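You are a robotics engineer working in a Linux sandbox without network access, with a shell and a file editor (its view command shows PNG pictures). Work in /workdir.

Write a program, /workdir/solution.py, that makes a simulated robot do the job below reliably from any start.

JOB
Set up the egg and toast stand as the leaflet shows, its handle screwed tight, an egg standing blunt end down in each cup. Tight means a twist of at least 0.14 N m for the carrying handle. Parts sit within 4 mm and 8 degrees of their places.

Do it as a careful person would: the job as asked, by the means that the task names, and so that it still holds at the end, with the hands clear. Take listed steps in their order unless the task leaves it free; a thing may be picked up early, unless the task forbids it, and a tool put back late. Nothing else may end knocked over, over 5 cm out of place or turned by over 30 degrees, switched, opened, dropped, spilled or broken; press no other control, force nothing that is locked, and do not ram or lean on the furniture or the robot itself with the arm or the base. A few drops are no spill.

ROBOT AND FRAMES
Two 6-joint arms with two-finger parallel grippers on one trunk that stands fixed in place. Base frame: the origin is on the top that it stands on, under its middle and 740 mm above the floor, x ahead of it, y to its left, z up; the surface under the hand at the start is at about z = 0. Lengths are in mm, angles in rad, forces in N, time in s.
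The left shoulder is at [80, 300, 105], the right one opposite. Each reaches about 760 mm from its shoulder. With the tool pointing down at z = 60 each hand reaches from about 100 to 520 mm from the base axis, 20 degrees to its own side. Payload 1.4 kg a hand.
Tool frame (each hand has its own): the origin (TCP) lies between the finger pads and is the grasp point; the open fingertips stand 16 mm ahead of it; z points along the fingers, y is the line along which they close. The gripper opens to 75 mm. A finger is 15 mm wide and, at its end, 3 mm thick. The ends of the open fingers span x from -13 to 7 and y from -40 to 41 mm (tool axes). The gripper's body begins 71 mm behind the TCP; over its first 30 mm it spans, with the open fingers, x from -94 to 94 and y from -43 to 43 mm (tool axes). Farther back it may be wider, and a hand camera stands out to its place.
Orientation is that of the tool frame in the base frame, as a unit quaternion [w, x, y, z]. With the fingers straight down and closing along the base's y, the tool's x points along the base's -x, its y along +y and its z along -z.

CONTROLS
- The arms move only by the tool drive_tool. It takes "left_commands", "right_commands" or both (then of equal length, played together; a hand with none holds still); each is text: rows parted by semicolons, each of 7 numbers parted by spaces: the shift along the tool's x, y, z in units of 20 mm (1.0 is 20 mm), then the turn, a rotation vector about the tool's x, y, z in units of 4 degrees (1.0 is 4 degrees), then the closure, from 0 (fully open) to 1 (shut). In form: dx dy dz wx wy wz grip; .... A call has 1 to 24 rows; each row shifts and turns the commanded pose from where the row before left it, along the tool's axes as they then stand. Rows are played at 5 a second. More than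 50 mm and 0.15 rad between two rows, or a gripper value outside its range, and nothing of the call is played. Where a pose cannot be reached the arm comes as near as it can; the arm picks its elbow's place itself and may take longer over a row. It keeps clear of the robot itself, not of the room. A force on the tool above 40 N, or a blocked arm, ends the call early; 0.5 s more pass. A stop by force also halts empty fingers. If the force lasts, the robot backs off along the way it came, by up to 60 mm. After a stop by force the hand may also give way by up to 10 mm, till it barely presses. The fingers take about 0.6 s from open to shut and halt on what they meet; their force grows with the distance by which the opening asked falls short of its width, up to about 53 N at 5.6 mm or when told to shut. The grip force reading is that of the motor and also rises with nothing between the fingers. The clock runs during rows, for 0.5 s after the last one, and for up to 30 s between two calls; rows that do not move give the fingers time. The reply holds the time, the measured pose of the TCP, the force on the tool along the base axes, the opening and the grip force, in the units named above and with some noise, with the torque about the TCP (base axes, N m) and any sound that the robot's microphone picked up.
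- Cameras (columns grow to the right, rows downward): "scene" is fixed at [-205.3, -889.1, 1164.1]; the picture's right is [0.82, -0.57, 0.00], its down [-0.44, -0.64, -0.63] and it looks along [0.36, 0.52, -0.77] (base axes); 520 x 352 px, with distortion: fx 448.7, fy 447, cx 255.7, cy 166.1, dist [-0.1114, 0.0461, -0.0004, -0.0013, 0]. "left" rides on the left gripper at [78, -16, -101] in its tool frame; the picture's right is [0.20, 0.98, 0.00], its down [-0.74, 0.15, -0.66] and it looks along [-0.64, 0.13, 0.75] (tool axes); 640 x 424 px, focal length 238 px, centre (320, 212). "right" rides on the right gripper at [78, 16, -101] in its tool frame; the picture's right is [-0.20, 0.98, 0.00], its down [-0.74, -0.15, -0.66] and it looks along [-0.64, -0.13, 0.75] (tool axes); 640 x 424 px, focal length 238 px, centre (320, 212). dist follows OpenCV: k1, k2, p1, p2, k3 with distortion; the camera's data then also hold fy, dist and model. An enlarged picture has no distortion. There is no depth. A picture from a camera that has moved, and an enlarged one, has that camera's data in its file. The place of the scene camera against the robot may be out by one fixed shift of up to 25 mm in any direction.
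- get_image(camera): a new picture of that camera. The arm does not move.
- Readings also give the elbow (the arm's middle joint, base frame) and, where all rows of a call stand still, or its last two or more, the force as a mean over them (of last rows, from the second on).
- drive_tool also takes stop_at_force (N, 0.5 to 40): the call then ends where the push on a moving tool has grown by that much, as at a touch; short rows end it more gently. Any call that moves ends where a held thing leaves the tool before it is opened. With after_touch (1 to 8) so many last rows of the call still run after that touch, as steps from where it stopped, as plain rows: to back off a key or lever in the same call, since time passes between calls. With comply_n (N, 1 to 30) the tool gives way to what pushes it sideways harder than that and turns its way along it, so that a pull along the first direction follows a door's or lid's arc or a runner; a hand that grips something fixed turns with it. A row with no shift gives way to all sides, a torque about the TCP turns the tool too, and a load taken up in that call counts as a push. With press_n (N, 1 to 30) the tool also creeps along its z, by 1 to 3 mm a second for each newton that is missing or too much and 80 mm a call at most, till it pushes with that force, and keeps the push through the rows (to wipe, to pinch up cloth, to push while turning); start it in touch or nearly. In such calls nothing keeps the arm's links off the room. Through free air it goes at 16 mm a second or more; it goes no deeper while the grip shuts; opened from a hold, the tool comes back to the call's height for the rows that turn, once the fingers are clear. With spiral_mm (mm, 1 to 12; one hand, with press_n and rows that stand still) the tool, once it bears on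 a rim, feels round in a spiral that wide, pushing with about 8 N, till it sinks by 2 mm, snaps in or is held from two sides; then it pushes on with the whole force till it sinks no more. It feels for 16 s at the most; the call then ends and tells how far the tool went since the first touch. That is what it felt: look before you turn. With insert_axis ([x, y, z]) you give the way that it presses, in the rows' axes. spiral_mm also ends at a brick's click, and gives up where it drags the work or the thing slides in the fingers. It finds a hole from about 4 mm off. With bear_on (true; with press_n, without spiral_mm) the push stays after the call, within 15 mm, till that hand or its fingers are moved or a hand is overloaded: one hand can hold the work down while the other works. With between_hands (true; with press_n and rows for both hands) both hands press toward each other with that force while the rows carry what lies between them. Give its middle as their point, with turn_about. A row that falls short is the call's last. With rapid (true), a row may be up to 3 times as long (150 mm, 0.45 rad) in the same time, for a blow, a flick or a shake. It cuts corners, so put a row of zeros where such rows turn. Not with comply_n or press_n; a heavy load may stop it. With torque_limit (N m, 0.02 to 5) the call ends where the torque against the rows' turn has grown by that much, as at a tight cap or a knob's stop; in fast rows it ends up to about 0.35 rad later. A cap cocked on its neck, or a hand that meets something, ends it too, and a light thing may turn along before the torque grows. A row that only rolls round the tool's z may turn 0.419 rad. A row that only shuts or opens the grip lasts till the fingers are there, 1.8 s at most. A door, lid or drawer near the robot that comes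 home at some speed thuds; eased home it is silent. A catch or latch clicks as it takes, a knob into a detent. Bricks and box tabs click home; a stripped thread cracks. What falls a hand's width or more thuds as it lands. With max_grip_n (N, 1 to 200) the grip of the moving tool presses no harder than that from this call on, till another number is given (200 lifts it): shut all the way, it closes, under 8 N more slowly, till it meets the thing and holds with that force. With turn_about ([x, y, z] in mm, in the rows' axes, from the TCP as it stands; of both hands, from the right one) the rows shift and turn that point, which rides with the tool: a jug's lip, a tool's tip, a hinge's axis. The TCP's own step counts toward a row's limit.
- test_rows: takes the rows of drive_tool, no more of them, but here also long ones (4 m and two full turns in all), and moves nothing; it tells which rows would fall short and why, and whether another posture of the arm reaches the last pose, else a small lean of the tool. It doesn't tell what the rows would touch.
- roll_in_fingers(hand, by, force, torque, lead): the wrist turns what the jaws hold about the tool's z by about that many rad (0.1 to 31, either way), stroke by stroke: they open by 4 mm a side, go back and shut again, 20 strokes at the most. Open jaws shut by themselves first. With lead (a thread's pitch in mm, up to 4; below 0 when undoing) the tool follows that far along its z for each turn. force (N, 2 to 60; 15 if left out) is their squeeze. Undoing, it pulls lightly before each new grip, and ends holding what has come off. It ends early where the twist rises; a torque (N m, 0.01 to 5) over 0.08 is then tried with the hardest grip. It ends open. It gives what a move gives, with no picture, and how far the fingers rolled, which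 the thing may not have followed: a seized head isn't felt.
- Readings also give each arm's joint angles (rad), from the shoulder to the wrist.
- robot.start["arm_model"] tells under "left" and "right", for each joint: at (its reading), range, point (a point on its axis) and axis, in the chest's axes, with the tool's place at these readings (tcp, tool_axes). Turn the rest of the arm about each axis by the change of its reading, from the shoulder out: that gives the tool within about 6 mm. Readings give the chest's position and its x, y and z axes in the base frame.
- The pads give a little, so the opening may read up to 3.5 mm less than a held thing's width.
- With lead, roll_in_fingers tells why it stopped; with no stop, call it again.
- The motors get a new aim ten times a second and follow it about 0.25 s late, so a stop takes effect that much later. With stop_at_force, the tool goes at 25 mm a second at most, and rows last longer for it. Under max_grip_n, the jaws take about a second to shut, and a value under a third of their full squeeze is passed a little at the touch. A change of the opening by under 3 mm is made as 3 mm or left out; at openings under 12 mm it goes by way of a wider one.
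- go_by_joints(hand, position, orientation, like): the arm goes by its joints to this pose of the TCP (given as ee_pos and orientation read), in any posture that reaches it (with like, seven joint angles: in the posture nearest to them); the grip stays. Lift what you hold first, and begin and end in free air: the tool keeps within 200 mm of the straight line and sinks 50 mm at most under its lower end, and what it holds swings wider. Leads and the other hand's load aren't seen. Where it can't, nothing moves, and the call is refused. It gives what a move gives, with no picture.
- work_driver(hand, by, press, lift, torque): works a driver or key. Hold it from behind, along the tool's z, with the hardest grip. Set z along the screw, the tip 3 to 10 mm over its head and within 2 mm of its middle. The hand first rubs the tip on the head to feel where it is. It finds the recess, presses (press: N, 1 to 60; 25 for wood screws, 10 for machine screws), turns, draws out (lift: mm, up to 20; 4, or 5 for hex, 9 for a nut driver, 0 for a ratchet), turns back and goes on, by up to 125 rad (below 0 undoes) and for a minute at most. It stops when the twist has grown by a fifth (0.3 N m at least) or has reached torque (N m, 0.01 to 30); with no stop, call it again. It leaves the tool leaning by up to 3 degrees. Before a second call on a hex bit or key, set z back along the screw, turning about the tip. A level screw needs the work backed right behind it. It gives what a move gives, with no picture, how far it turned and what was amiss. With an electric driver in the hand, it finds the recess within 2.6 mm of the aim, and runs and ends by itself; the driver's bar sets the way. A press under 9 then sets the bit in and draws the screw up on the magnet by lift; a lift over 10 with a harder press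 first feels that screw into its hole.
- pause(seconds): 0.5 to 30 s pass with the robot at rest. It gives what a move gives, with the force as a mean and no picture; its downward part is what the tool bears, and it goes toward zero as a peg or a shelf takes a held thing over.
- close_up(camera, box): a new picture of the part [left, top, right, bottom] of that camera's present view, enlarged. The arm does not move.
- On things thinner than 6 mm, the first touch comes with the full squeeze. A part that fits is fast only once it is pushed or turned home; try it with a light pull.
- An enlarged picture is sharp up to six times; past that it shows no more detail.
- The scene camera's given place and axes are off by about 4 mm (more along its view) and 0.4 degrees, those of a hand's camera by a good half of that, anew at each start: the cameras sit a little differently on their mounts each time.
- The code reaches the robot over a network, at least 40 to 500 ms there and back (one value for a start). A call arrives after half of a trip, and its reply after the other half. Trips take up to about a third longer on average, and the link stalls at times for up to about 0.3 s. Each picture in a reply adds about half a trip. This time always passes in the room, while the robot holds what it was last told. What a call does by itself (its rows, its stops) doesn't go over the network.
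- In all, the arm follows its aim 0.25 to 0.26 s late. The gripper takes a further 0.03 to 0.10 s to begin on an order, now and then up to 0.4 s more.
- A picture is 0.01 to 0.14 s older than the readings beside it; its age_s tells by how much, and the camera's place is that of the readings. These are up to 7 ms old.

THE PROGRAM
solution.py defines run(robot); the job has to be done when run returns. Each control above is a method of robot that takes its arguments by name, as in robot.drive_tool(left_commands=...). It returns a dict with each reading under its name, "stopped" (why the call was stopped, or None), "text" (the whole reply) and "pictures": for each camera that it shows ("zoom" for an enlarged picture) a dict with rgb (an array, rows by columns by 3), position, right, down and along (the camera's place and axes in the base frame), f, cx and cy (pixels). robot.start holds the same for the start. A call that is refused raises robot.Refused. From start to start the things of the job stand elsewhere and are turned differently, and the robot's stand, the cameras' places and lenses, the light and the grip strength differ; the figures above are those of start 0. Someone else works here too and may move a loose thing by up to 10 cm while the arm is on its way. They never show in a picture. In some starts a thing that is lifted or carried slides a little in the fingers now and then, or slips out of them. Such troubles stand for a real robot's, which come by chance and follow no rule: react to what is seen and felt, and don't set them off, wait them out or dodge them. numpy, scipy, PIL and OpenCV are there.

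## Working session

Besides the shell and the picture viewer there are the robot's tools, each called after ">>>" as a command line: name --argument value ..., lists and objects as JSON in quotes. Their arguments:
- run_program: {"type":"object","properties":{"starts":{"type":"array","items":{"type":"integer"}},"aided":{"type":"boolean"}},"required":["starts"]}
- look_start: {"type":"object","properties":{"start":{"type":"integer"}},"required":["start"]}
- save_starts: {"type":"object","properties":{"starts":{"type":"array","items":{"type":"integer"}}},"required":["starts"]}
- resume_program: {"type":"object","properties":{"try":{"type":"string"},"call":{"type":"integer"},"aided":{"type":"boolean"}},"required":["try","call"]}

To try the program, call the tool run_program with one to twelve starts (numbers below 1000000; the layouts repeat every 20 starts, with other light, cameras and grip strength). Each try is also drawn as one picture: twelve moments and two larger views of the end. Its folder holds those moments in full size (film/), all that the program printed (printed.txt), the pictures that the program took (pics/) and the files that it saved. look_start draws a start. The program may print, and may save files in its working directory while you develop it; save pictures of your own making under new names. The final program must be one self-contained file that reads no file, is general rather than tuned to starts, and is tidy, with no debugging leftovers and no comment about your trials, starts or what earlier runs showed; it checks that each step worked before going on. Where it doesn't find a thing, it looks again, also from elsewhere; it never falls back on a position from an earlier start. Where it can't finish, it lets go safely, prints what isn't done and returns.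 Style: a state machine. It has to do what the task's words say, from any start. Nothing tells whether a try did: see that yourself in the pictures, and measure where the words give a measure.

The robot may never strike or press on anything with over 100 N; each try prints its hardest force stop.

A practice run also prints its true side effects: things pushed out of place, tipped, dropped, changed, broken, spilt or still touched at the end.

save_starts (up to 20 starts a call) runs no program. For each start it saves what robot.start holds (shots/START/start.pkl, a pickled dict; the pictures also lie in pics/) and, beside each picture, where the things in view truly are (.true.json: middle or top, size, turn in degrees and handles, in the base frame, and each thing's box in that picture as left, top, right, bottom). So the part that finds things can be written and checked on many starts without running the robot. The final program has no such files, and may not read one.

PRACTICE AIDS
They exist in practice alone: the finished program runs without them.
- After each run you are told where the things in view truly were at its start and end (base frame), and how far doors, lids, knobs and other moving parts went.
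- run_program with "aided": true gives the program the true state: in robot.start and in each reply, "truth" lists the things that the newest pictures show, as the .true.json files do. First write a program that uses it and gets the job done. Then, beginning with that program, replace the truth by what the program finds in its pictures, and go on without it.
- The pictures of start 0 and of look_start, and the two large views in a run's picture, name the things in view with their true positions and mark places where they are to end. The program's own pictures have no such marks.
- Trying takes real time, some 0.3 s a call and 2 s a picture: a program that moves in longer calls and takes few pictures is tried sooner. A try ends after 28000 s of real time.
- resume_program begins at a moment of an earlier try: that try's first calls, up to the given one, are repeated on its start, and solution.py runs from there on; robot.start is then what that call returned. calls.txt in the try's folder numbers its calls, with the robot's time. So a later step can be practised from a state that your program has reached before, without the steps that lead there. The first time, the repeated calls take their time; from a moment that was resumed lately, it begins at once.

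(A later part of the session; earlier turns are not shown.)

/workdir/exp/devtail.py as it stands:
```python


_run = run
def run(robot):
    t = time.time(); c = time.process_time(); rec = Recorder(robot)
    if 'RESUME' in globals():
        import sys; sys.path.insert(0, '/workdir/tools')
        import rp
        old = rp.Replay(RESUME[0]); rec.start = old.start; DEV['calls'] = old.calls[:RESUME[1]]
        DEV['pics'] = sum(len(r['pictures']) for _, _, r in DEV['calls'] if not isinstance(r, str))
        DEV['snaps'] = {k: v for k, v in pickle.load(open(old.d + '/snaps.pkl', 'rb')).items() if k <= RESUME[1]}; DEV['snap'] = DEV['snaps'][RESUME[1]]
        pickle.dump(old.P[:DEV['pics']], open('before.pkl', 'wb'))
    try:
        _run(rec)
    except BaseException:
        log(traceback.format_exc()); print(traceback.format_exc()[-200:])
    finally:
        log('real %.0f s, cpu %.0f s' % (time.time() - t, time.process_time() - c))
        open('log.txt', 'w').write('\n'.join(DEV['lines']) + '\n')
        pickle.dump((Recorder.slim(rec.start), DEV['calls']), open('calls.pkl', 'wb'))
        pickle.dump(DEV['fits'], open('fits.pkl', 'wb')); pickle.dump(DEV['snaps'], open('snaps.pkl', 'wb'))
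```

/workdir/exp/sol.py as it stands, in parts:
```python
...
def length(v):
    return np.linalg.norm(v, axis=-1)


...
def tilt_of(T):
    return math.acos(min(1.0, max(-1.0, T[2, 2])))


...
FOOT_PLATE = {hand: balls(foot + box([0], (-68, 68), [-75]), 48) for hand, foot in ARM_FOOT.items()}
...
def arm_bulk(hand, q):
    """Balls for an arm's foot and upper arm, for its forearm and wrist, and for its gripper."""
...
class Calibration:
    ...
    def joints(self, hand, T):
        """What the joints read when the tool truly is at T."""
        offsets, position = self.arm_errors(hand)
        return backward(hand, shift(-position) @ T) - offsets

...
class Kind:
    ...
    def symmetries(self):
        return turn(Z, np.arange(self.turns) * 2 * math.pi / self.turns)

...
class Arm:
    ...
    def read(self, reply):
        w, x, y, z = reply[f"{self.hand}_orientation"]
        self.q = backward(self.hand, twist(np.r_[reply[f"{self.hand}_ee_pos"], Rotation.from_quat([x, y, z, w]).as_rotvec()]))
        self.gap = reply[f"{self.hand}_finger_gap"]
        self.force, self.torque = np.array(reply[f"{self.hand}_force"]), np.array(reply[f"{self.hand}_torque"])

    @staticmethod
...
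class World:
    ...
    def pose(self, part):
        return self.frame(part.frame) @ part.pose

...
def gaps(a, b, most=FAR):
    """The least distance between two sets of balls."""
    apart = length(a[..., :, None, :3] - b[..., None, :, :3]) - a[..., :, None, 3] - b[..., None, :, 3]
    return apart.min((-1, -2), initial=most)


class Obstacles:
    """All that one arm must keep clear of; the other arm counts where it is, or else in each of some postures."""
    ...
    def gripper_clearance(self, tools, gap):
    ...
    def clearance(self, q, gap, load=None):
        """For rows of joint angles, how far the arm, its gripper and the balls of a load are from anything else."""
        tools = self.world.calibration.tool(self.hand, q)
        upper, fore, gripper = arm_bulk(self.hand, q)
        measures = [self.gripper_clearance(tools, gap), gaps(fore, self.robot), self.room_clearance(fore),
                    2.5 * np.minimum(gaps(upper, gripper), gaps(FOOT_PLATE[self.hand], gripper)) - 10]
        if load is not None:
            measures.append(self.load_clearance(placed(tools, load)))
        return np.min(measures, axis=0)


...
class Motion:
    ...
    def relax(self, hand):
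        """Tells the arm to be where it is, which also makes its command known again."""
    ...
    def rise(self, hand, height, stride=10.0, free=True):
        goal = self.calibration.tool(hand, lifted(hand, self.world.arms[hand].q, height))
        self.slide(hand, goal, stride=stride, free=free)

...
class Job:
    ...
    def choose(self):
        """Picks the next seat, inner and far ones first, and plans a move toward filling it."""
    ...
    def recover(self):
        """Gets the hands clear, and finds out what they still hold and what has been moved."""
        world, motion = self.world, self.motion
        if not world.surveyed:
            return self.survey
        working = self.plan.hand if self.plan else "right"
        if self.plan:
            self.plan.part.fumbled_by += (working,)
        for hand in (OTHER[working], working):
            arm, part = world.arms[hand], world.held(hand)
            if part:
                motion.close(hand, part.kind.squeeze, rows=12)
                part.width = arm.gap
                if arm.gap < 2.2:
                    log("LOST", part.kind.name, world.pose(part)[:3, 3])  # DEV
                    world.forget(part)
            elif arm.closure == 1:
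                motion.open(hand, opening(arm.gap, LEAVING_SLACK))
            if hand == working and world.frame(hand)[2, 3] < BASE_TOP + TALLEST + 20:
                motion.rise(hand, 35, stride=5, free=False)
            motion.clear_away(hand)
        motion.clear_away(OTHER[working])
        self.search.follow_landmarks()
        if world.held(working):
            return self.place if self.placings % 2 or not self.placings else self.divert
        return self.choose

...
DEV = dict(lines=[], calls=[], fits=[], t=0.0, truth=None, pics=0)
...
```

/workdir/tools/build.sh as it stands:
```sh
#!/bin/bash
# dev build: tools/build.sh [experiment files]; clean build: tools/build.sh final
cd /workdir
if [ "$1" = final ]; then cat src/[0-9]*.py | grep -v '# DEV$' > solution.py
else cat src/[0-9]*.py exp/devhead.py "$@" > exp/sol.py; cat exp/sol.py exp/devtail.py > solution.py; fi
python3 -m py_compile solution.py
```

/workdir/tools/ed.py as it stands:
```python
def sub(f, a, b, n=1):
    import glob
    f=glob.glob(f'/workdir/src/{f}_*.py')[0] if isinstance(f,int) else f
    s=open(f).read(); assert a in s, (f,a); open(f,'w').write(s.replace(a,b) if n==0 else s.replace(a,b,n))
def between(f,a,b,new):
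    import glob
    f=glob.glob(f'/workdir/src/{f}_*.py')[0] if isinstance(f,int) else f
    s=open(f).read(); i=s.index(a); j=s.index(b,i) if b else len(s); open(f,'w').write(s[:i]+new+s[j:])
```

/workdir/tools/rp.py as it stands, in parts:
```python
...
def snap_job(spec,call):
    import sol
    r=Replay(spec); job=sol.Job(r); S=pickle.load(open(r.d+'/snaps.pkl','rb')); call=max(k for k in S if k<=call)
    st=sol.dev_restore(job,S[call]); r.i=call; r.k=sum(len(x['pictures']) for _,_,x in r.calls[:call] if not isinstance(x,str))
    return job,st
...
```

```bash
cd /workdir && cat > /tmp/t4.py <<'EOF'
import sys; sys.path[:0]=['/workdir/tools','/workdir/exp']
import sol,rp,numpy as np
np.set_printoptions(precision=2,suppress=True,linewidth=200)
for c in (464,492,679,706):
    job,st=rp.snap_job('30:221',c)
    job.wanted.tries=0; job.choose(); p=job.plan; w=job.world
    turns=p.part.kind.symmetries(); G=turns@p.grasp
    costs=job.hands.costs(p.hand,p.part,w.pose(p.seat),G,p.width); T=w.pose(p.seat)@G[costs.argmin()]
    q=w.calibration.joints(p.hand,T); u,f,g=sol.arm_bulk(p.hand,q); D=(sol.length(u[:,None,:3]-g[None,:,:3])-u[:,None,3]-g[None,:,3])
    print(c,p.part.kind.name,p.hand,round(180-sol.tilt_of(p.grasp)/sol.DEG),round(p.cost,1),q,D.min(0).round(),'leave',costs.min().round(1),'grip clear',sol.Obstacles(w,p.hand,[p.part]).gripper_clearance(T[None],p.width+8))
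EOF
OMP_NUM_THREADS=1 python3 /tmp/t4.py; cd tools; python3 - <<'EOF'
from ed import *
sub(5,'''2.5 * np.minimum(gaps(upper, gripper), gaps(FOOT_PLATE[self.hand], gripper)) - 10]''','''1.3 * gaps(upper, gripper) - 10, 2.5 * gaps(FOOT_PLATE[self.hand], gripper) - 10]''')
EOF
./build.sh;  OMP_NUM_THREADS=1 python3 /tmp/t4.py; (OMP_NUM_THREADS=1 timeout 550 python3 planall.py > /tmp/plan_after3.txt 2>&1; diff <(sed 's/worst.*//' /tmp/plan_after2.txt) <(sed 's/worst.*//' /tmp/plan_after3.txt))
```

```text
464 cup right 8 1.8 [ 0.57 -0.5   2.48  1.2  -0.16 -1.5 ] [54. 19. 33. 26. 33. 91.] leave 0.8 grip clear [15.98]
492 cup right 0 6.4 [-0.45 -0.48  2.49  1.2  -0.02  0.9 ] [53.  7. 44. 16. 14. 67.] leave 1.8 grip clear [3.28]
679 egg right 0 7.2 [ 0.66 -0.39  2.36  1.23 -0.02 -0.88] [74. 33. 71. 37. 35. 45.] leave 3.4 grip clear [3.32]
706 egg right 0 7.3 [-0.34 -0.43  2.38  1.25 -0.02  0.48] [68. 20. 70. 24. 15. 25.] leave 3.4 grip clear [3.35]
464 cup right 8 2.0 [ 0.57 -0.5   2.48  1.2  -0.16 -1.5 ] [54. 19. 33. 26. 33. 91.] leave 0.9 grip clear [15.98]
492 cup right 0 6.6 [-0.39 -0.44  2.47  1.18 -0.02  0.68] [59. 11. 56. 21. 14. 44.] leave 2.7 grip clear [3.08]
679 egg right 0 7.2 [ 0.66 -0.39  2.36  1.23 -0.02 -0.88] [74. 33. 71. 37. 35. 45.] leave 3.4 grip clear [3.32]
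706 egg right 0 7.3 [-0.34 -0.43  2.38  1.25 -0.02  0.48] [68. 20. 70. 24. 15. 25.] leave 3.4 grip clear [3.35]
2,4c2,4
< 1  R5:1 | R8*b:3 R8:5 R12*b:4 R8:5 R20:5 R28:7 | R10:6 | R0:6 | R8:8 | R5:2 R15:2 R15:2 R15*r:2 R0:2 
< 2  R10:2 | R8:9 Rw44:5 L32:7 L32:6 | R0:4 | R8:2 | R0:7 | R5:2 R15:2 R20:3 R35:4 
< 3 [1] R10:1 | R20*b:4 R8:5 Rw44:5 R32:7 R48:9 | R40:7 | XX | R0:8 | R0:2 R15:2 R10:2 R20:2 
---
> 1  R5:1 | R8*b:3 R8:5 R12*b:4 R8:5 R20:5 R28:7 | R10:6 | R0:9 | R8:8 | R5:2 R15:2 R15:2 R15*r:2 R0:2 
> 2  R10:2 | R8:9 Rw44:5 L32:7 L32:6 | R0:4 | R8:2 | R0:7 | R5:2 R15:2 R20:3 R30:4 
> 3 [1] R10:1 | R20*b:4 R8:5 Rw36:6 R32:7 R48:9 | R40:7 | XX | R0:8 | R0:2 R15:2 R10:2 R15:2 
11,12c11,12
< 10  R20:2 | Rw32*b:5 R8:5 Rw48:5 L36:7 L32:7 | R0:5 | R8:2 | R8:8 | R5:2 R15:2 R25:3 R35:4 
< 11  R10:1 | R8:7 Rw48:5 R20:6 Rw44:7 | R0:4 | R0:3 | R0:7 | R15:2 R15:3 R15:2 R25:3 
---
> 10  R20:2 | L32*b:5 R8:5 Rw48:5 L36:7 L32:7 | R0:5 | R8:2 | R8:8 | R5:2 R15:2 R25:3 R35:5 
> 11  R10:1 | R8:7 Rw48:5 R20:6 Rw44:7 | R0:4 | R32:4 | R0:7 | R15:2 R15:3 R15:2 R25:3 
```

```bash
cd /workdir/tools; python3 - <<'EOF'
from ed import *
sub(5,'''1.3 * gaps(upper, gripper) - 10,''','''1.2 * gaps(upper, gripper) - 6,''')
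sub(9,'''                motion.rise(hand, 35, stride=5, free=False)
''','''                motion.rise(hand, 35, stride=5, free=False)
                motion.relax(hand)
''')
EOF
./build.sh;  OMP_NUM_THREADS=1 python3 /tmp/t4.py; (OMP_NUM_THREADS=1 timeout 550 python3 planall.py > /tmp/plan_after3.txt 2>&1; diff <(sed 's/worst.*//' /tmp/plan_after2.txt) <(sed 's/worst.*//' /tmp/plan_after3.txt)); cd ..; python3 tools/sum.py 30 | grep -i "FINAL\|SETBACK\|^030" | cut -c1-150
```

```text
464 cup right 8 1.8 [ 0.57 -0.5   2.48  1.2  -0.16 -1.5 ] [54. 19. 33. 26. 33. 91.] leave 0.8 grip clear [15.98]
492 cup right 0 6.6 [-0.39 -0.44  2.47  1.18 -0.02  0.68] [59. 11. 56. 21. 14. 44.] leave 1.9 grip clear [3.08]
679 egg right 0 7.2 [ 0.66 -0.39  2.36  1.23 -0.02 -0.88] [74. 33. 71. 37. 35. 45.] leave 3.4 grip clear [3.32]
706 egg right 0 7.3 [-0.34 -0.43  2.38  1.25 -0.02  0.48] [68. 20. 70. 24. 15. 25.] leave 3.4 grip clear [3.35]
3,4c3,4
< 2  R10:2 | R8:9 Rw44:5 L32:7 L32:6 | R0:4 | R8:2 | R0:7 | R5:2 R15:2 R20:3 R35:4 
< 3 [1] R10:1 | R20*b:4 R8:5 Rw44:5 R32:7 R48:9 | R40:7 | XX | R0:8 | R0:2 R15:2 R10:2 R20:2 
---
> 2  R10:2 | R8:9 Rw44:5 L32:7 L32:6 | R0:4 | R8:2 | R0:7 | R5:2 R15:2 R20:3 R30:4 
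> 3 [1] R10:1 | R20*b:4 R8:5 Rw36:6 R32:7 R48:9 | R40:7 | XX | R0:8 | R0:2 R15:2 R10:2 R20:2 
9c9
< 8  R25:3 | Rw36*b:5 R8:5 Rw52:6 Rw52*b:8 R0:6 L48:9 | R0:5 | R24:3 | R8:8 | R15:3 R15:3 R25:3 R40:5 
---
> 8  R25:3 | Rw36*b:5 R8:5 Rw52:6 Rw52*b:8 R0:6 L48:9 | R0:5 | R16:3 | R8:8 | R15:3 R15:3 R25:3 R40:5 
11c11
< 10  R20:2 | Rw32*b:5 R8:5 Rw48:5 L36:7 L32:7 | R0:5 | R8:2 | R8:8 | R5:2 R15:2 R25:3 R35:4 
---
> 10  R20:2 | L32*b:5 R8:5 Rw48:5 L36:7 L32:7 | R0:5 | R8:2 | R8:8 | R5:2 R15:2 R25:3 R35:4 
030_start221
  369 728s SETBACK the cup is not where it was
  522 1031s SETBACK the cup does not go home
  559 1098s SETBACK the cup does not go home
  567 1116s SETBACK the right arm was stopped: out of reach
  617 1199s SETBACK the right arm was stopped: out of reach
  860 1638s FINAL xxxxxxxxxxxxxxxxxx worst 1.6 1.1 6 1
030_start222
  751 1329s FINAL xxxxxxxxxxxxxxxxxx worst 3.9 1.0 5 2
030_start228
  729 1082s FINAL xxxxxxxxxxxxxxxxxx worst 1.6 0.5 4 3
030_start230
  354 644s SETBACK the cup is not where it was
  626 1092s FINAL xxxxxxxxxxxxxxxxxx worst 2.4 0.8 5 2
030_start232
  745 1395s FINAL xxxxxxxxxxxxxxxxxx worst 1.7 0.2 5 3
030_start235
  821 1174s FINAL xxxxxxxxxxxxxxxxxx worst 2.5 0.7 5 1
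030_start236
  764 1186s FINAL xxxxxxxxxxxxxxxxxx worst 3.0 1.6 5 5
030_start238
  694 971s FINAL xxxxxxxxxxxxxxxxxx worst 2.0 0.4 6 5
```

```bash
cd /workdir/tools; python3 - <<'EOF'
from ed import *
sub(5,'''        self.gap = reply[f"{self.hand}_finger_gap"]
        self.force, self.torque = np.array(reply[f"{self.hand}_force"]), np.array(reply[f"{self.hand}_torque"])
''','''        self.gap, self.torque = reply[f"{self.hand}_finger_gap"], reply[f"{self.hand}_torque"]
        self.force = np.array(reply[f"{self.hand}_force"])  # DEV
''')
EOF
./build.sh; python3 lint.py; cd ..; mkdir -p keep/v29; cp src/* keep/v29
```

```text
unused: []
unused local contact {'tilt'}
attr? outline mean 227
2365 lines; longest 133
```

>>> run_program --starts '[223,224,229,231,233,234,237,239,241]'

```text
start 223: the program ran to its end; ended at 1112 s after 680 calls; force stops 0; side effects: none; picture: runs/031_start223/film.png
truly, at the start (base frame, mm): cruet base middle [311.0, -292.0, 17.0], turned 16.0 degrees; toast hoop middle [443.0, 110.0, 47.0], turned -90.0 degrees; egg cup middle [293.0, -463.0, 25.0], turned 171.0 degrees; boiled egg middle [463.0, -500.0, 31.0], turned -90.0 degrees; egg spoon middle [270.0, 105.0, 57.0], turned -90.0 degrees; toast hoop middle [443.0, 65.0, 47.0], turned -90.0 degrees; egg cup middle [273.0, -580.0, 25.0], turned -90.0 degrees; boiled egg middle [385.0, -500.0, 31.0], turned -90.0 degrees; egg spoon middle [270.0, 45.0, 57.0], turned -90.0 degrees; toast hoop middle [443.0, 20.0, 47.0], turned -90.0 degrees; egg cup middle [77.0, -516.0, 21.0], turned 138.0 degrees; boiled egg middle [463.0, -580.0, 31.0], turned -90.0 degrees; egg spoon middle [270.0, -15.0, 57.0], turned -90.0 degrees; toast hoop middle [443.0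, -25.0, 47.0], turned -90.0 degrees; egg cup middle [357.0, -667.0, 25.0], turned -90.0 degrees; boiled egg middle [385.0, -580.0, 31.0], turned -90.0 degrees
truly, at the end (base frame, mm): cruet base middle [311.0, -292.0, 17.0], turned 16.0 degrees; toast hoop middle [265.0, -305.0, 51.0], turned -164.0 degrees; egg cup middle [389.0, -228.0, 29.0], turned -143.0 degrees; boiled egg middle [233.0, -356.0, 63.0], turned 63.0 degrees; egg spoon middle [260.0, -243.0, 61.0], turned -165.0 degrees; toast hoop middle [359.0, -279.0, 51.0], turned -164.0 degrees; egg cup middle [233.0, -356.0, 29.0], turned -149.0 degrees; boiled egg middle [411.0, -305.0, 63.0], turned -119.0 degrees; egg spoon middle [291.0, -359.0, 61.0], turned -165.0 degrees; toast hoop middle [290.0, -298.0, 51.0], turned -164.0 degrees; egg cup middle [411.0, -305.0, 29.0], turned -177.0 degrees; boiled egg middle [210.0, -279.0, 64.0], turned 16.0 degrees; egg spoon middle [332.0, -225.0, 61.0], turned -164.0 degrees; toast hoop middle [334.0, -285.0, 51.0], turned 16.0 degrees; egg cup middle [210.0, -279.0, 29.0], turned -59.0 degrees; boiled egg middle [389.0, -227.0, 63.0], turned 107.0 degrees
The stand is set up.

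start 224: the program ran to its end; ended at 1036 s after 718 calls; force stops 0; side effects: none; picture: runs/031_start224/film.png
truly, at the start (base frame, mm): cruet base middle [338.0, -147.0, 17.0], turned 5.0 degrees; toast hoop middle [440.0, 200.0, 47.0], turned -93.0 degrees; egg cup middle [273.0, -397.0, 25.0], turned -90.0 degrees; boiled egg middle [463.0, -400.0, 31.0], turned -90.0 degrees; egg spoon middle [267.0, 204.0, 57.0], turned -93.0 degrees; toast hoop middle [438.0, 155.0, 47.0], turned -93.0 degrees; egg cup middle [273.0, -480.0, 25.0], turned -90.0 degrees; boiled egg middle [385.0, -400.0, 31.0], turned -90.0 degrees; egg spoon middle [264.0, 144.0, 57.0], turned -93.0 degrees; toast hoop middle [436.0, 110.0, 47.0], turned -93.0 degrees; boiled egg middle [463.0, -480.0, 31.0], turned -90.0 degrees; egg spoon middle [261.0, 84.0, 57.0], turned -93.0 degrees; toast hoop middle [433.0, 65.0, 47.0], turned -93.0 degrees; egg cup middle [357.0, -567.0, 25.0], turned -90.0 degrees; boiled egg middle [385.0, -480.0, 31.0], turned -90.0 degrees; egg spoon middle [258.0, 24.0, 57.0], turned -93.0 degrees
truly, at the end (base frame, mm): cruet base middle [338.0, -147.0, 17.0], turned 5.0 degrees; toast hoop middle [364.0, -145.0, 51.0], turned 5.0 degrees; egg cup middle [433.0, -179.0, 29.0], turned -10.0 degrees; boiled egg middle [242.0, -115.0, 64.0], turned 109.0 degrees; egg spoon middle [305.0, -209.0, 61.0], turned -174.0 degrees; toast hoop middle [386.0, -143.0, 51.0], turned -175.0 degrees; egg cup middle [242.0, -115.0, 29.0], turned 65.0 degrees; boiled egg middle [426.0, -99.0, 63.0], turned 34.0 degrees; egg spoon middle [295.0, -92.0, 61.0], turned -175.0 degrees; toast hoop middle [290.0, -151.0, 51.0], turned -175.0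 degrees; egg cup middle [426.0, -100.0, 29.0], turned -51.0 degrees; boiled egg middle [249.0, -194.0, 64.0], turned 140.0 degrees; egg spoon middle [381.0, -202.0, 61.0], turned -175.0 degrees; toast hoop middle [313.0, -149.0, 51.0], turned -175.0 degrees; egg cup middle [249.0, -195.0, 29.0], turned -40.0 degrees; boiled egg middle [434.0, -180.0, 63.0], turned -67.0 degrees
The stand is set up.

start 229: the program ran to its end; ended at 856 s after 625 calls; force stops 0; side effects: none; picture: runs/031_start229/film.png
truly, at the start (base frame, mm): cruet base middle [279.0, -283.0, 17.0], turned -92.0 degrees; toast hoop middle [301.0, 108.0, 47.0], turned -87.0 degrees; egg cup middle [173.0, -497.0, 25.0], turned -90.0 degrees; boiled egg middle [362.0, -464.0, 31.0], turned 107.0 degrees; egg spoon middle [128.0, 93.0, 57.0], turned -87.0 degrees; toast hoop middle [304.0, 63.0, 47.0], turned -87.0 degrees; egg cup middle [173.0, -580.0, 25.0], turned -90.0 degrees; boiled egg middle [285.0, -500.0, 31.0], turned -90.0 degrees; egg spoon middle [132.0, 33.0, 57.0], turned -87.0 degrees; egg cup middle [-43.0, -547.0, 21.0], turned 128.0 degrees; boiled egg middle [363.0, -580.0, 31.0], turned -90.0 degrees; egg spoon middle [136.0, -27.0, 57.0], turned -87.0 degrees; egg cup middle [284.0, -673.0, 25.0], turned -154.0 degrees; boiled egg middle [285.0, -580.0, 31.0], turned -90.0 degrees; egg spoon middle [139.0, -87.0, 57.0], turned -87.0 degrees; salt pot middle [387.0, -675.0, 33.0], turned -38.0 degrees
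truly, at the end (base frame, mm): cruet base middle [279.0, -283.0, 17.0], turned -92.0 degrees; toast hoop middle [279.0, -258.0, 51.0], turned 88.0 degrees; egg cup middle [320.0, -191.0, 29.0], turned 14.0 degrees; boiled egg middle [316.0, -377.0, 63.0], turned 89.0 degrees; egg spoon middle [219.0, -320.0, 61.0], turned -92.0 degrees; toast hoop middle [278.0, -331.0, 51.0], turned -92.0 degrees; egg cup middle [241.0, -190.0, 29.0], turned 43.0 degrees; boiled egg middle [321.0, -191.0, 63.0], turned -47.0 degrees; egg spoon middle [221.0, -243.0, 61.0], turned -92.0 degrees; toast hoop middle [280.0, -236.0, 51.0], turned -92.0 degrees; egg cup middle [316.0, -377.0, 29.0], turned -145.0 degrees; boiled egg middle [236.0, -376.0, 63.0], turned -121.0 degrees; egg spoon middle [337.0, -322.0, 61.0], turned -92.0 degrees; toast hoop middle [278.0, -306.0, 51.0], turned -92.0 degrees; egg cup middle [236.0, -375.0, 29.0], turned -65.0 degrees; boiled egg middle [241.0, -189.0, 64.0], turned 14.0 degrees
The stand is set up.

start 231: the program ran to its end; ended at 1066 s after 692 calls; force stops 0; side effects: none; picture: runs/031_start231/film.png
truly, at the start (base frame, mm): cruet base middle [303.0, -223.0, 17.0], turned -3.0 degrees; toast hoop middle [348.0, 171.0, 47.0], turned -90.0 degrees; egg cup middle [198.0, -428.0, 25.0], turned -90.0 degrees; egg spoon middle [175.0, 165.0, 57.0], turned -90.0 degrees; toast hoop middle [348.0, 126.0, 47.0], turned -90.0 degrees; egg cup middle [198.0, -511.0, 25.0], turned -90.0 degrees; boiled egg middle [310.0, -432.0, 31.0], turned -90.0 degrees; egg spoon middle [175.0, 105.0, 57.0], turned -90.0 degrees; toast hoop middle [349.0, 81.0, 47.0], turned -90.0 degrees; egg cup middle [189.0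, -628.0, 25.0], turned 130.0 degrees; boiled egg middle [388.0, -512.0, 31.0], turned -90.0 degrees; egg spoon middle [176.0, 45.0, 57.0], turned -90.0 degrees; toast hoop middle [349.0, 36.0, 47.0], turned -90.0 degrees; egg cup middle [282.0, -599.0, 25.0], turned -90.0 degrees; boiled egg middle [310.0, -512.0, 31.0], turned -90.0 degrees; egg spoon middle [176.0, -15.0, 57.0], turned -90.0 degrees
truly, at the end (base frame, mm): cruet base middle [267.0, -199.0, 17.0], turned -8.0 degrees; toast hoop middle [219.0, -192.0, 51.0], turned 172.0 degrees; egg cup middle [364.0, -173.0, 29.0], turned -23.0 degrees; boiled egg middle [353.0, -251.0, 63.0], turned -25.0 degrees; egg spoon middle [224.0, -253.0, 61.0], turned 172.0 degrees; toast hoop middle [311.0, -206.0, 51.0], turned -8.0 degrees; egg cup middle [181.0, -147.0, 29.0], turned 34.0 degrees; boiled egg middle [364.0, -173.0, 63.0], turned -26.0 degrees; egg spoon middle [296.0, -263.0, 61.0], turned 173.0 degrees; toast hoop middle [242.0, -196.0, 51.0], turned 172.0 degrees; egg cup middle [353.0, -252.0, 29.0], turned -149.0 degrees; boiled egg middle [169.0, -226.0, 63.0], turned 173.0 degrees; egg spoon middle [237.0, -135.0, 61.0], turned 172.0 degrees; toast hoop middle [292.0, -202.0, 51.0], turned 172.0 degrees; egg cup middle [170.0, -226.0, 29.0], turned 62.0 degrees; boiled egg middle [181.0, -146.0, 63.0], turned 6.0 degrees
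Setback: the right arm was stopped: stopped in row 10 (right hand): the held thing left the tool; the commanded pose is now the measured one
Setback: the right arm was stopped: stopped in row 6 (right hand): the held thing left the tool; the commanded pose is now the measured one
Setback: the cup is not where it was
Setback: the right arm was stopped: stopped in row 5 (right hand): the held thing left the tool; the commanded pose is now the measured one
The stand is set up.

start 233: the program ran to its end; ended at 1054 s after 744 calls; force stops 0; side effects: none; picture: runs/031_start233/film.png
truly, at the start (base frame, mm): cruet base middle [332.0, -233.0, 17.0], turned -14.0 degrees; toast hoop middle [424.0, 168.0, 47.0], turned -94.0 degrees; egg cup middle [265.0, -445.0, 25.0], turned -90.0 degrees; boiled egg middle [455.0, -447.0, 31.0], turned -90.0 degrees; egg spoon middle [252.0, 176.0, 57.0], turned -94.0 degrees; toast hoop middle [421.0, 123.0, 47.0], turned -94.0 degrees; egg cup middle [265.0, -528.0, 25.0], turned -90.0 degrees; boiled egg middle [377.0, -447.0, 31.0], turned -90.0 degrees; egg spoon middle [247.0, 116.0, 57.0], turned -94.0 degrees; toast hoop middle [418.0, 78.0, 47.0], turned -94.0 degrees; egg cup middle [257.0, -651.0, 25.0], turned 153.0 degrees; boiled egg middle [455.0, -527.0, 31.0], turned -90.0 degrees; egg spoon middle [243.0, 56.0, 57.0], turned -94.0 degrees; toast hoop middle [414.0, 33.0, 47.0], turned -94.0 degrees; egg cup middle [383.0, -600.0, 25.0], turned 49.0 degrees; boiled egg middle [377.0, -527.0, 31.0], turned -90.0 degrees
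truly, at the end (base frame, mm): cruet base middle [332.0, -233.0, 17.0], turned -14.0 degrees; toast hoop middle [287.0, -221.0, 51.0], turned 166.0 degrees; egg cup middle [431.0, -215.0, 29.0], turned -45.0 degrees; boiled egg middle [251.0, -172.0, 63.0], turned 92.0 degrees; egg spoon middle [281.0, -282.0, 61.0], turned 166.0 degrees; toast hoop middle [381.0, -245.0, 51.0], turned -14.0 degrees; egg cup middle [413.0, -293.0, 29.0], turned -103.0 degrees; boiled egg middle [413.0, -294.0, 63.0], turned -121.0 degrees; egg spoon middle [309.0, -167.0, 61.0], turned 167.0 degrees; toast hoop middle [308.0, -226.0, 51.0], turned 167.0 degrees; egg cup middle [251.0, -172.0, 29.0], turned -25.0 degrees; boiled egg middle [233.0, -250.0, 63.0], turned 4.0 degrees; egg spoon middle [355.0, -299.0, 61.0], turned 167.0 degrees; toast hoop middle [357.0, -238.0, 51.0], turned -14.0 degrees; egg cup middle [233.0, -250.0, 29.0], turned 96.0 degrees; boiled egg middle [432.0, -215.0, 63.0], turned -61.0 degrees
Setback: something is in the way of the egg
The stand is set up.

start 234: the program ran to its end; ended at 1088 s after 717 calls; force stops 0; side effects: none; picture: runs/031_start234/film.png
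truly, at the start (base frame, mm): cruet base middle [297.0, -233.0, 17.0], turned -105.0 degrees; toast hoop middle [364.0, 166.0, 47.0], turned -92.0 degrees; egg cup middle [223.0, -447.0, 25.0], turned -90.0 degrees; boiled egg middle [413.0, -450.0, 31.0], turned -90.0 degrees; egg spoon middle [191.0, 167.0, 57.0], turned -92.0 degrees; toast hoop middle [363.0, 121.0, 47.0], turned -92.0 degrees; egg cup middle [223.0, -530.0, 25.0], turned -90.0 degrees; boiled egg middle [335.0, -450.0, 31.0], turned -90.0 degrees; egg spoon middle [189.0, 107.0, 57.0], turned -92.0 degrees; toast hoop middle [361.0, 76.0, 47.0], turned -92.0 degrees; boiled egg middle [413.0, -530.0, 31.0], turned -90.0 degrees; egg spoon middle [187.0, 47.0, 57.0], turned -92.0 degrees; toast hoop middle [360.0, 31.0, 47.0], turned -92.0 degrees; egg cup middle [307.0, -617.0, 25.0], turned -90.0 degrees; boiled egg middle [335.0, -530.0, 31.0], turned -90.0 degrees; egg spoon middle [185.0, -13.0, 57.0], turned -92.0 degrees
truly, at the end (base frame, mm): cruet base middle [297.0, -233.0, 17.0], turned -105.0 degrees; toast hoop middle [304.0, -209.0, 51.0], turned -105.0 degrees; egg cup middle [282.0, -133.0, 29.0], turned 45.0 degrees; boiled egg middle [312.0, -333.0, 63.0], turned -14.0 degrees; egg spoon middle [230.0, -255.0, 61.0], turned -105.0 degrees; toast hoop middle [284.0, -279.0, 51.0], turned -105.0 degrees; egg cup middle [311.0, -333.0, 29.0], turned -73.0 degrees; boiled egg middle [360.0, -154.0, 63.0], turned 105.0 degrees; egg spoon middle [249.0, -181.0, 61.0], turned -105.0 degrees; toast hoop middle [309.0, -187.0, 51.0], turned -105.0 degrees; egg cup middle [359.0, -154.0, 29.0], turned -49.0 degrees; boiled egg middle [234.0, -312.0, 64.0], turned -44.0 degrees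; egg spoon middle [344.0, -286.0, 61.0], turned -105.0 degrees; toast hoop middle [290.0, -257.0, 51.0], turned -105.0 degrees; egg cup middle [234.0, -312.0, 29.0], turned -120.0 degrees; boiled egg middle [282.0, -132.0, 63.0], turned 15.0 degrees
Setback: the right arm was stopped: stopped in row 5 (right hand): the held thing left the tool; the commanded pose is now the measured one
Setback: the right arm was stopped: stopped in row 6 (right hand): the held thing left the tool; the commanded pose is now the measured one
Setback: the egg is not where it was
Setback: the fingers do not get down to the egg
The stand is set up.

start 237: the program ran to its end; ended at 1237 s after 699 calls; force stops 0; side effects: none; picture: runs/031_start237/film.png
truly, at the start (base frame, mm): cruet base middle [391.0, -194.0, 17.0], turned -85.0 degrees; toast hoop middle [435.0, 202.0, 47.0], turned -98.0 degrees; egg cup middle [287.0, -365.0, 25.0], turned 8.0 degrees; boiled egg middle [463.0, -400.0, 31.0], turned -90.0 degrees; egg spoon middle [263.0, 222.0, 57.0], turned -98.0 degrees; toast hoop middle [429.0, 158.0, 47.0], turned -98.0 degrees; egg cup middle [273.0, -480.0, 25.0], turned -90.0 degrees; boiled egg middle [385.0, -400.0, 31.0], turned -90.0 degrees; egg spoon middle [255.0, 163.0, 57.0], turned -98.0 degrees; toast hoop middle [422.0, 113.0, 47.0], turned -98.0 degrees; egg cup middle [292.0, -604.0, 25.0], turned 174.0 degrees; boiled egg middle [463.0, -480.0, 31.0], turned -90.0 degrees; egg spoon middle [246.0, 103.0, 57.0], turned -98.0 degrees; toast hoop middle [416.0, 69.0, 47.0], turned -98.0 degrees; egg cup middle [357.0, -567.0, 25.0], turned -90.0 degrees; boiled egg middle [385.0, -480.0, 31.0], turned -90.0 degrees
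truly, at the end (base frame, mm): cruet base middle [391.0, -194.0, 17.0], turned -86.0 degrees; toast hoop middle [389.0, -169.0, 51.0], turned -85.0 degrees; egg cup middle [423.0, -98.0, 29.0], turned 58.0 degrees; boiled egg middle [343.0, -105.0, 63.0], turned -12.0 degrees; egg spoon middle [329.0, -161.0, 61.0], turned -85.0 degrees; toast hoop middle [387.0, -146.0, 51.0], turned -85.0 degrees; egg cup middle [438.0, -283.0, 29.0], turned 27.0 degrees; boiled egg middle [423.0, -98.0, 64.0], turned -69.0 degrees; egg spoon middle [335.0, -236.0, 61.0], turned -86.0 degrees; toast hoop middle [394.0, -244.0, 51.0], turned -86.0 degrees; egg cup middle [343.0, -105.0, 29.0], turned 14.0 degrees; boiled egg middle [358.0, -290.0, 63.0], turned 109.0 degrees; egg spoon middle [452.0, -227.0, 61.0], turned -85.0 degrees; toast hoop middle [392.0, -218.0, 51.0], turned -86.0 degrees; egg cup middle [358.0, -289.0, 29.0], turned -131.0 degrees; boiled egg middle [438.0, -284.0, 63.0], turned -101.0 degrees
Setback: the cup is not where it was
The stand is set up.

start 239: the program ran to its end; ended at 858 s after 607 calls; force stops 0; side effects: none; picture: runs/031_start239/film.png
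truly, at the start (base frame, mm): cruet base middle [339.0, -179.0, 17.0], turned 109.0 degrees; toast hoop middle [393.0, 210.0, 47.0], turned -90.0 degrees; egg cup middle [223.0, -397.0, 25.0], turned -90.0 degrees; boiled egg middle [413.0, -400.0, 31.0], turned -90.0 degrees; egg spoon middle [220.0, 205.0, 57.0], turned -90.0 degrees; toast hoop middle [393.0, 165.0, 47.0], turned -90.0 degrees; egg cup middle [231.0, -512.0, 25.0], turned 25.0 degrees; boiled egg middle [335.0, -400.0, 31.0], turned -90.0 degrees; egg spoon middle [220.0, 145.0, 57.0], turned -90.0 degrees; toast hoop middle [393.0, 120.0, 47.0], turned -90.0 degrees; egg cup middle [183.0, -589.0, 25.0], turned 44.0 degrees; boiled egg middle [413.0, -480.0, 31.0], turned -90.0 degrees; egg spoon middle [220.0, 85.0, 57.0], turned -90.0 degrees; toast hoop middle [393.0, 75.0, 47.0], turned -90.0 degrees; egg cup middle [307.0, -567.0, 25.0], turned -90.0 degrees; boiled egg middle [335.0, -480.0, 31.0], turned -90.0 degrees
truly, at the end (base frame, mm): cruet base middle [339.0, -179.0, 17.0], turned 109.0 degrees; toast hoop middle [331.0, -156.0, 51.0], turned -70.0 degrees; egg cup middle [345.0, -78.0, 29.0], turned 5.0 degrees; boiled egg middle [271.0, -104.0, 64.0], turned -56.0 degrees; egg spoon middle [296.0, -234.0, 61.0], turned 110.0 degrees; toast hoop middle [323.0, -134.0, 51.0], turned -70.0 degrees; egg cup middle [407.0, -253.0, 29.0], turned 61.0 degrees; boiled egg middle [345.0, -78.0, 63.0], turned -68.0 degrees; egg spoon middle [271.0, -163.0, 61.0], turned -70.0 degrees; toast hoop middle [355.0, -225.0, 51.0], turned -71.0 degrees; egg cup middle [270.0, -105.0, 29.0], turned -146.0 degrees; boiled egg middle [332.0, -280.0, 63.0], turned -175.0 degrees; egg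 spoon middle [407.0, -195.0, 61.0], turned -70.0 degrees; toast hoop middle [348.0, -203.0, 51.0], turned -71.0 degrees; egg cup middle [333.0, -280.0, 29.0], turned -85.0 degrees; boiled egg middle [408.0, -254.0, 63.0], turned -145.0 degrees
The stand is set up.

start 241: the program ran to its end; ended at 1077 s after 749 calls; force stops 0; side effects: none; picture: runs/031_start241/film.png
truly, at the start (base frame, mm): cruet base middle [264.0, -287.0, 17.0], turned 176.0 degrees; toast hoop middle [385.0, 98.0, 47.0], turned -90.0 degrees; egg cup middle [223.0, -497.0, 25.0], turned -90.0 degrees; boiled egg middle [413.0, -500.0, 31.0], turned -90.0 degrees; egg spoon middle [212.0, 93.0, 57.0], turned -90.0 degrees; toast hoop middle [386.0, 53.0, 47.0], turned -90.0 degrees; egg cup middle [223.0, -580.0, 25.0], turned -90.0 degrees; boiled egg middle [335.0, -500.0, 31.0], turned -90.0 degrees; egg spoon middle [213.0, 33.0, 57.0], turned -90.0 degrees; toast hoop middle [386.0, 8.0, 47.0], turned -90.0 degrees; egg cup middle [53.0, -645.0, 21.0], turned 142.0 degrees; boiled egg middle [413.0, -580.0, 31.0], turned -90.0 degrees; egg spoon middle [213.0, -27.0, 57.0], turned -90.0 degrees; toast hoop middle [386.0, -37.0, 47.0], turned -90.0 degrees; egg cup middle [303.0, -649.0, 25.0], turned 14.0 degrees; boiled egg middle [335.0, -580.0, 31.0], turned -90.0 degrees
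truly, at the end (base frame, mm): cruet base middle [264.0, -287.0, 17.0], turned 176.0 degrees; toast hoop middle [216.0, -284.0, 51.0], turned -4.0 degrees; egg cup middle [360.0, -253.0, 29.0], turned -19.0 degrees; boiled egg middle [175.0, -240.0, 63.0], turned 130.0 degrees; egg spoon middle [222.0, -342.0, 61.0], turned 176.0 degrees; toast hoop middle [314.0, -290.0, 51.0], turned -4.0 degrees; egg cup middle [354.0, -333.0, 29.0], turned -98.0 degrees; boiled egg middle [360.0, -253.0, 63.0], turned -91.0 degrees; egg spoon middle [230.0, -226.0, 61.0], turned 176.0 degrees; toast hoop middle [239.0, -285.0, 51.0], turned -4.0 degrees; egg cup middle [175.0, -240.0, 29.0], turned -17.0 degrees; boiled egg middle [168.0, -320.0, 63.0], turned 130.0 degrees; egg spoon middle [298.0, -348.0, 61.0], turned 176.0 degrees; toast hoop middle [286.0, -289.0, 51.0], turned -4.0 degrees; egg cup middle [168.0, -319.0, 29.0], turned 99.0 degrees; boiled egg middle [353.0, -333.0, 63.0], turned -107.0 degrees
Setback: the cup is not where it was
The stand is set up.
```

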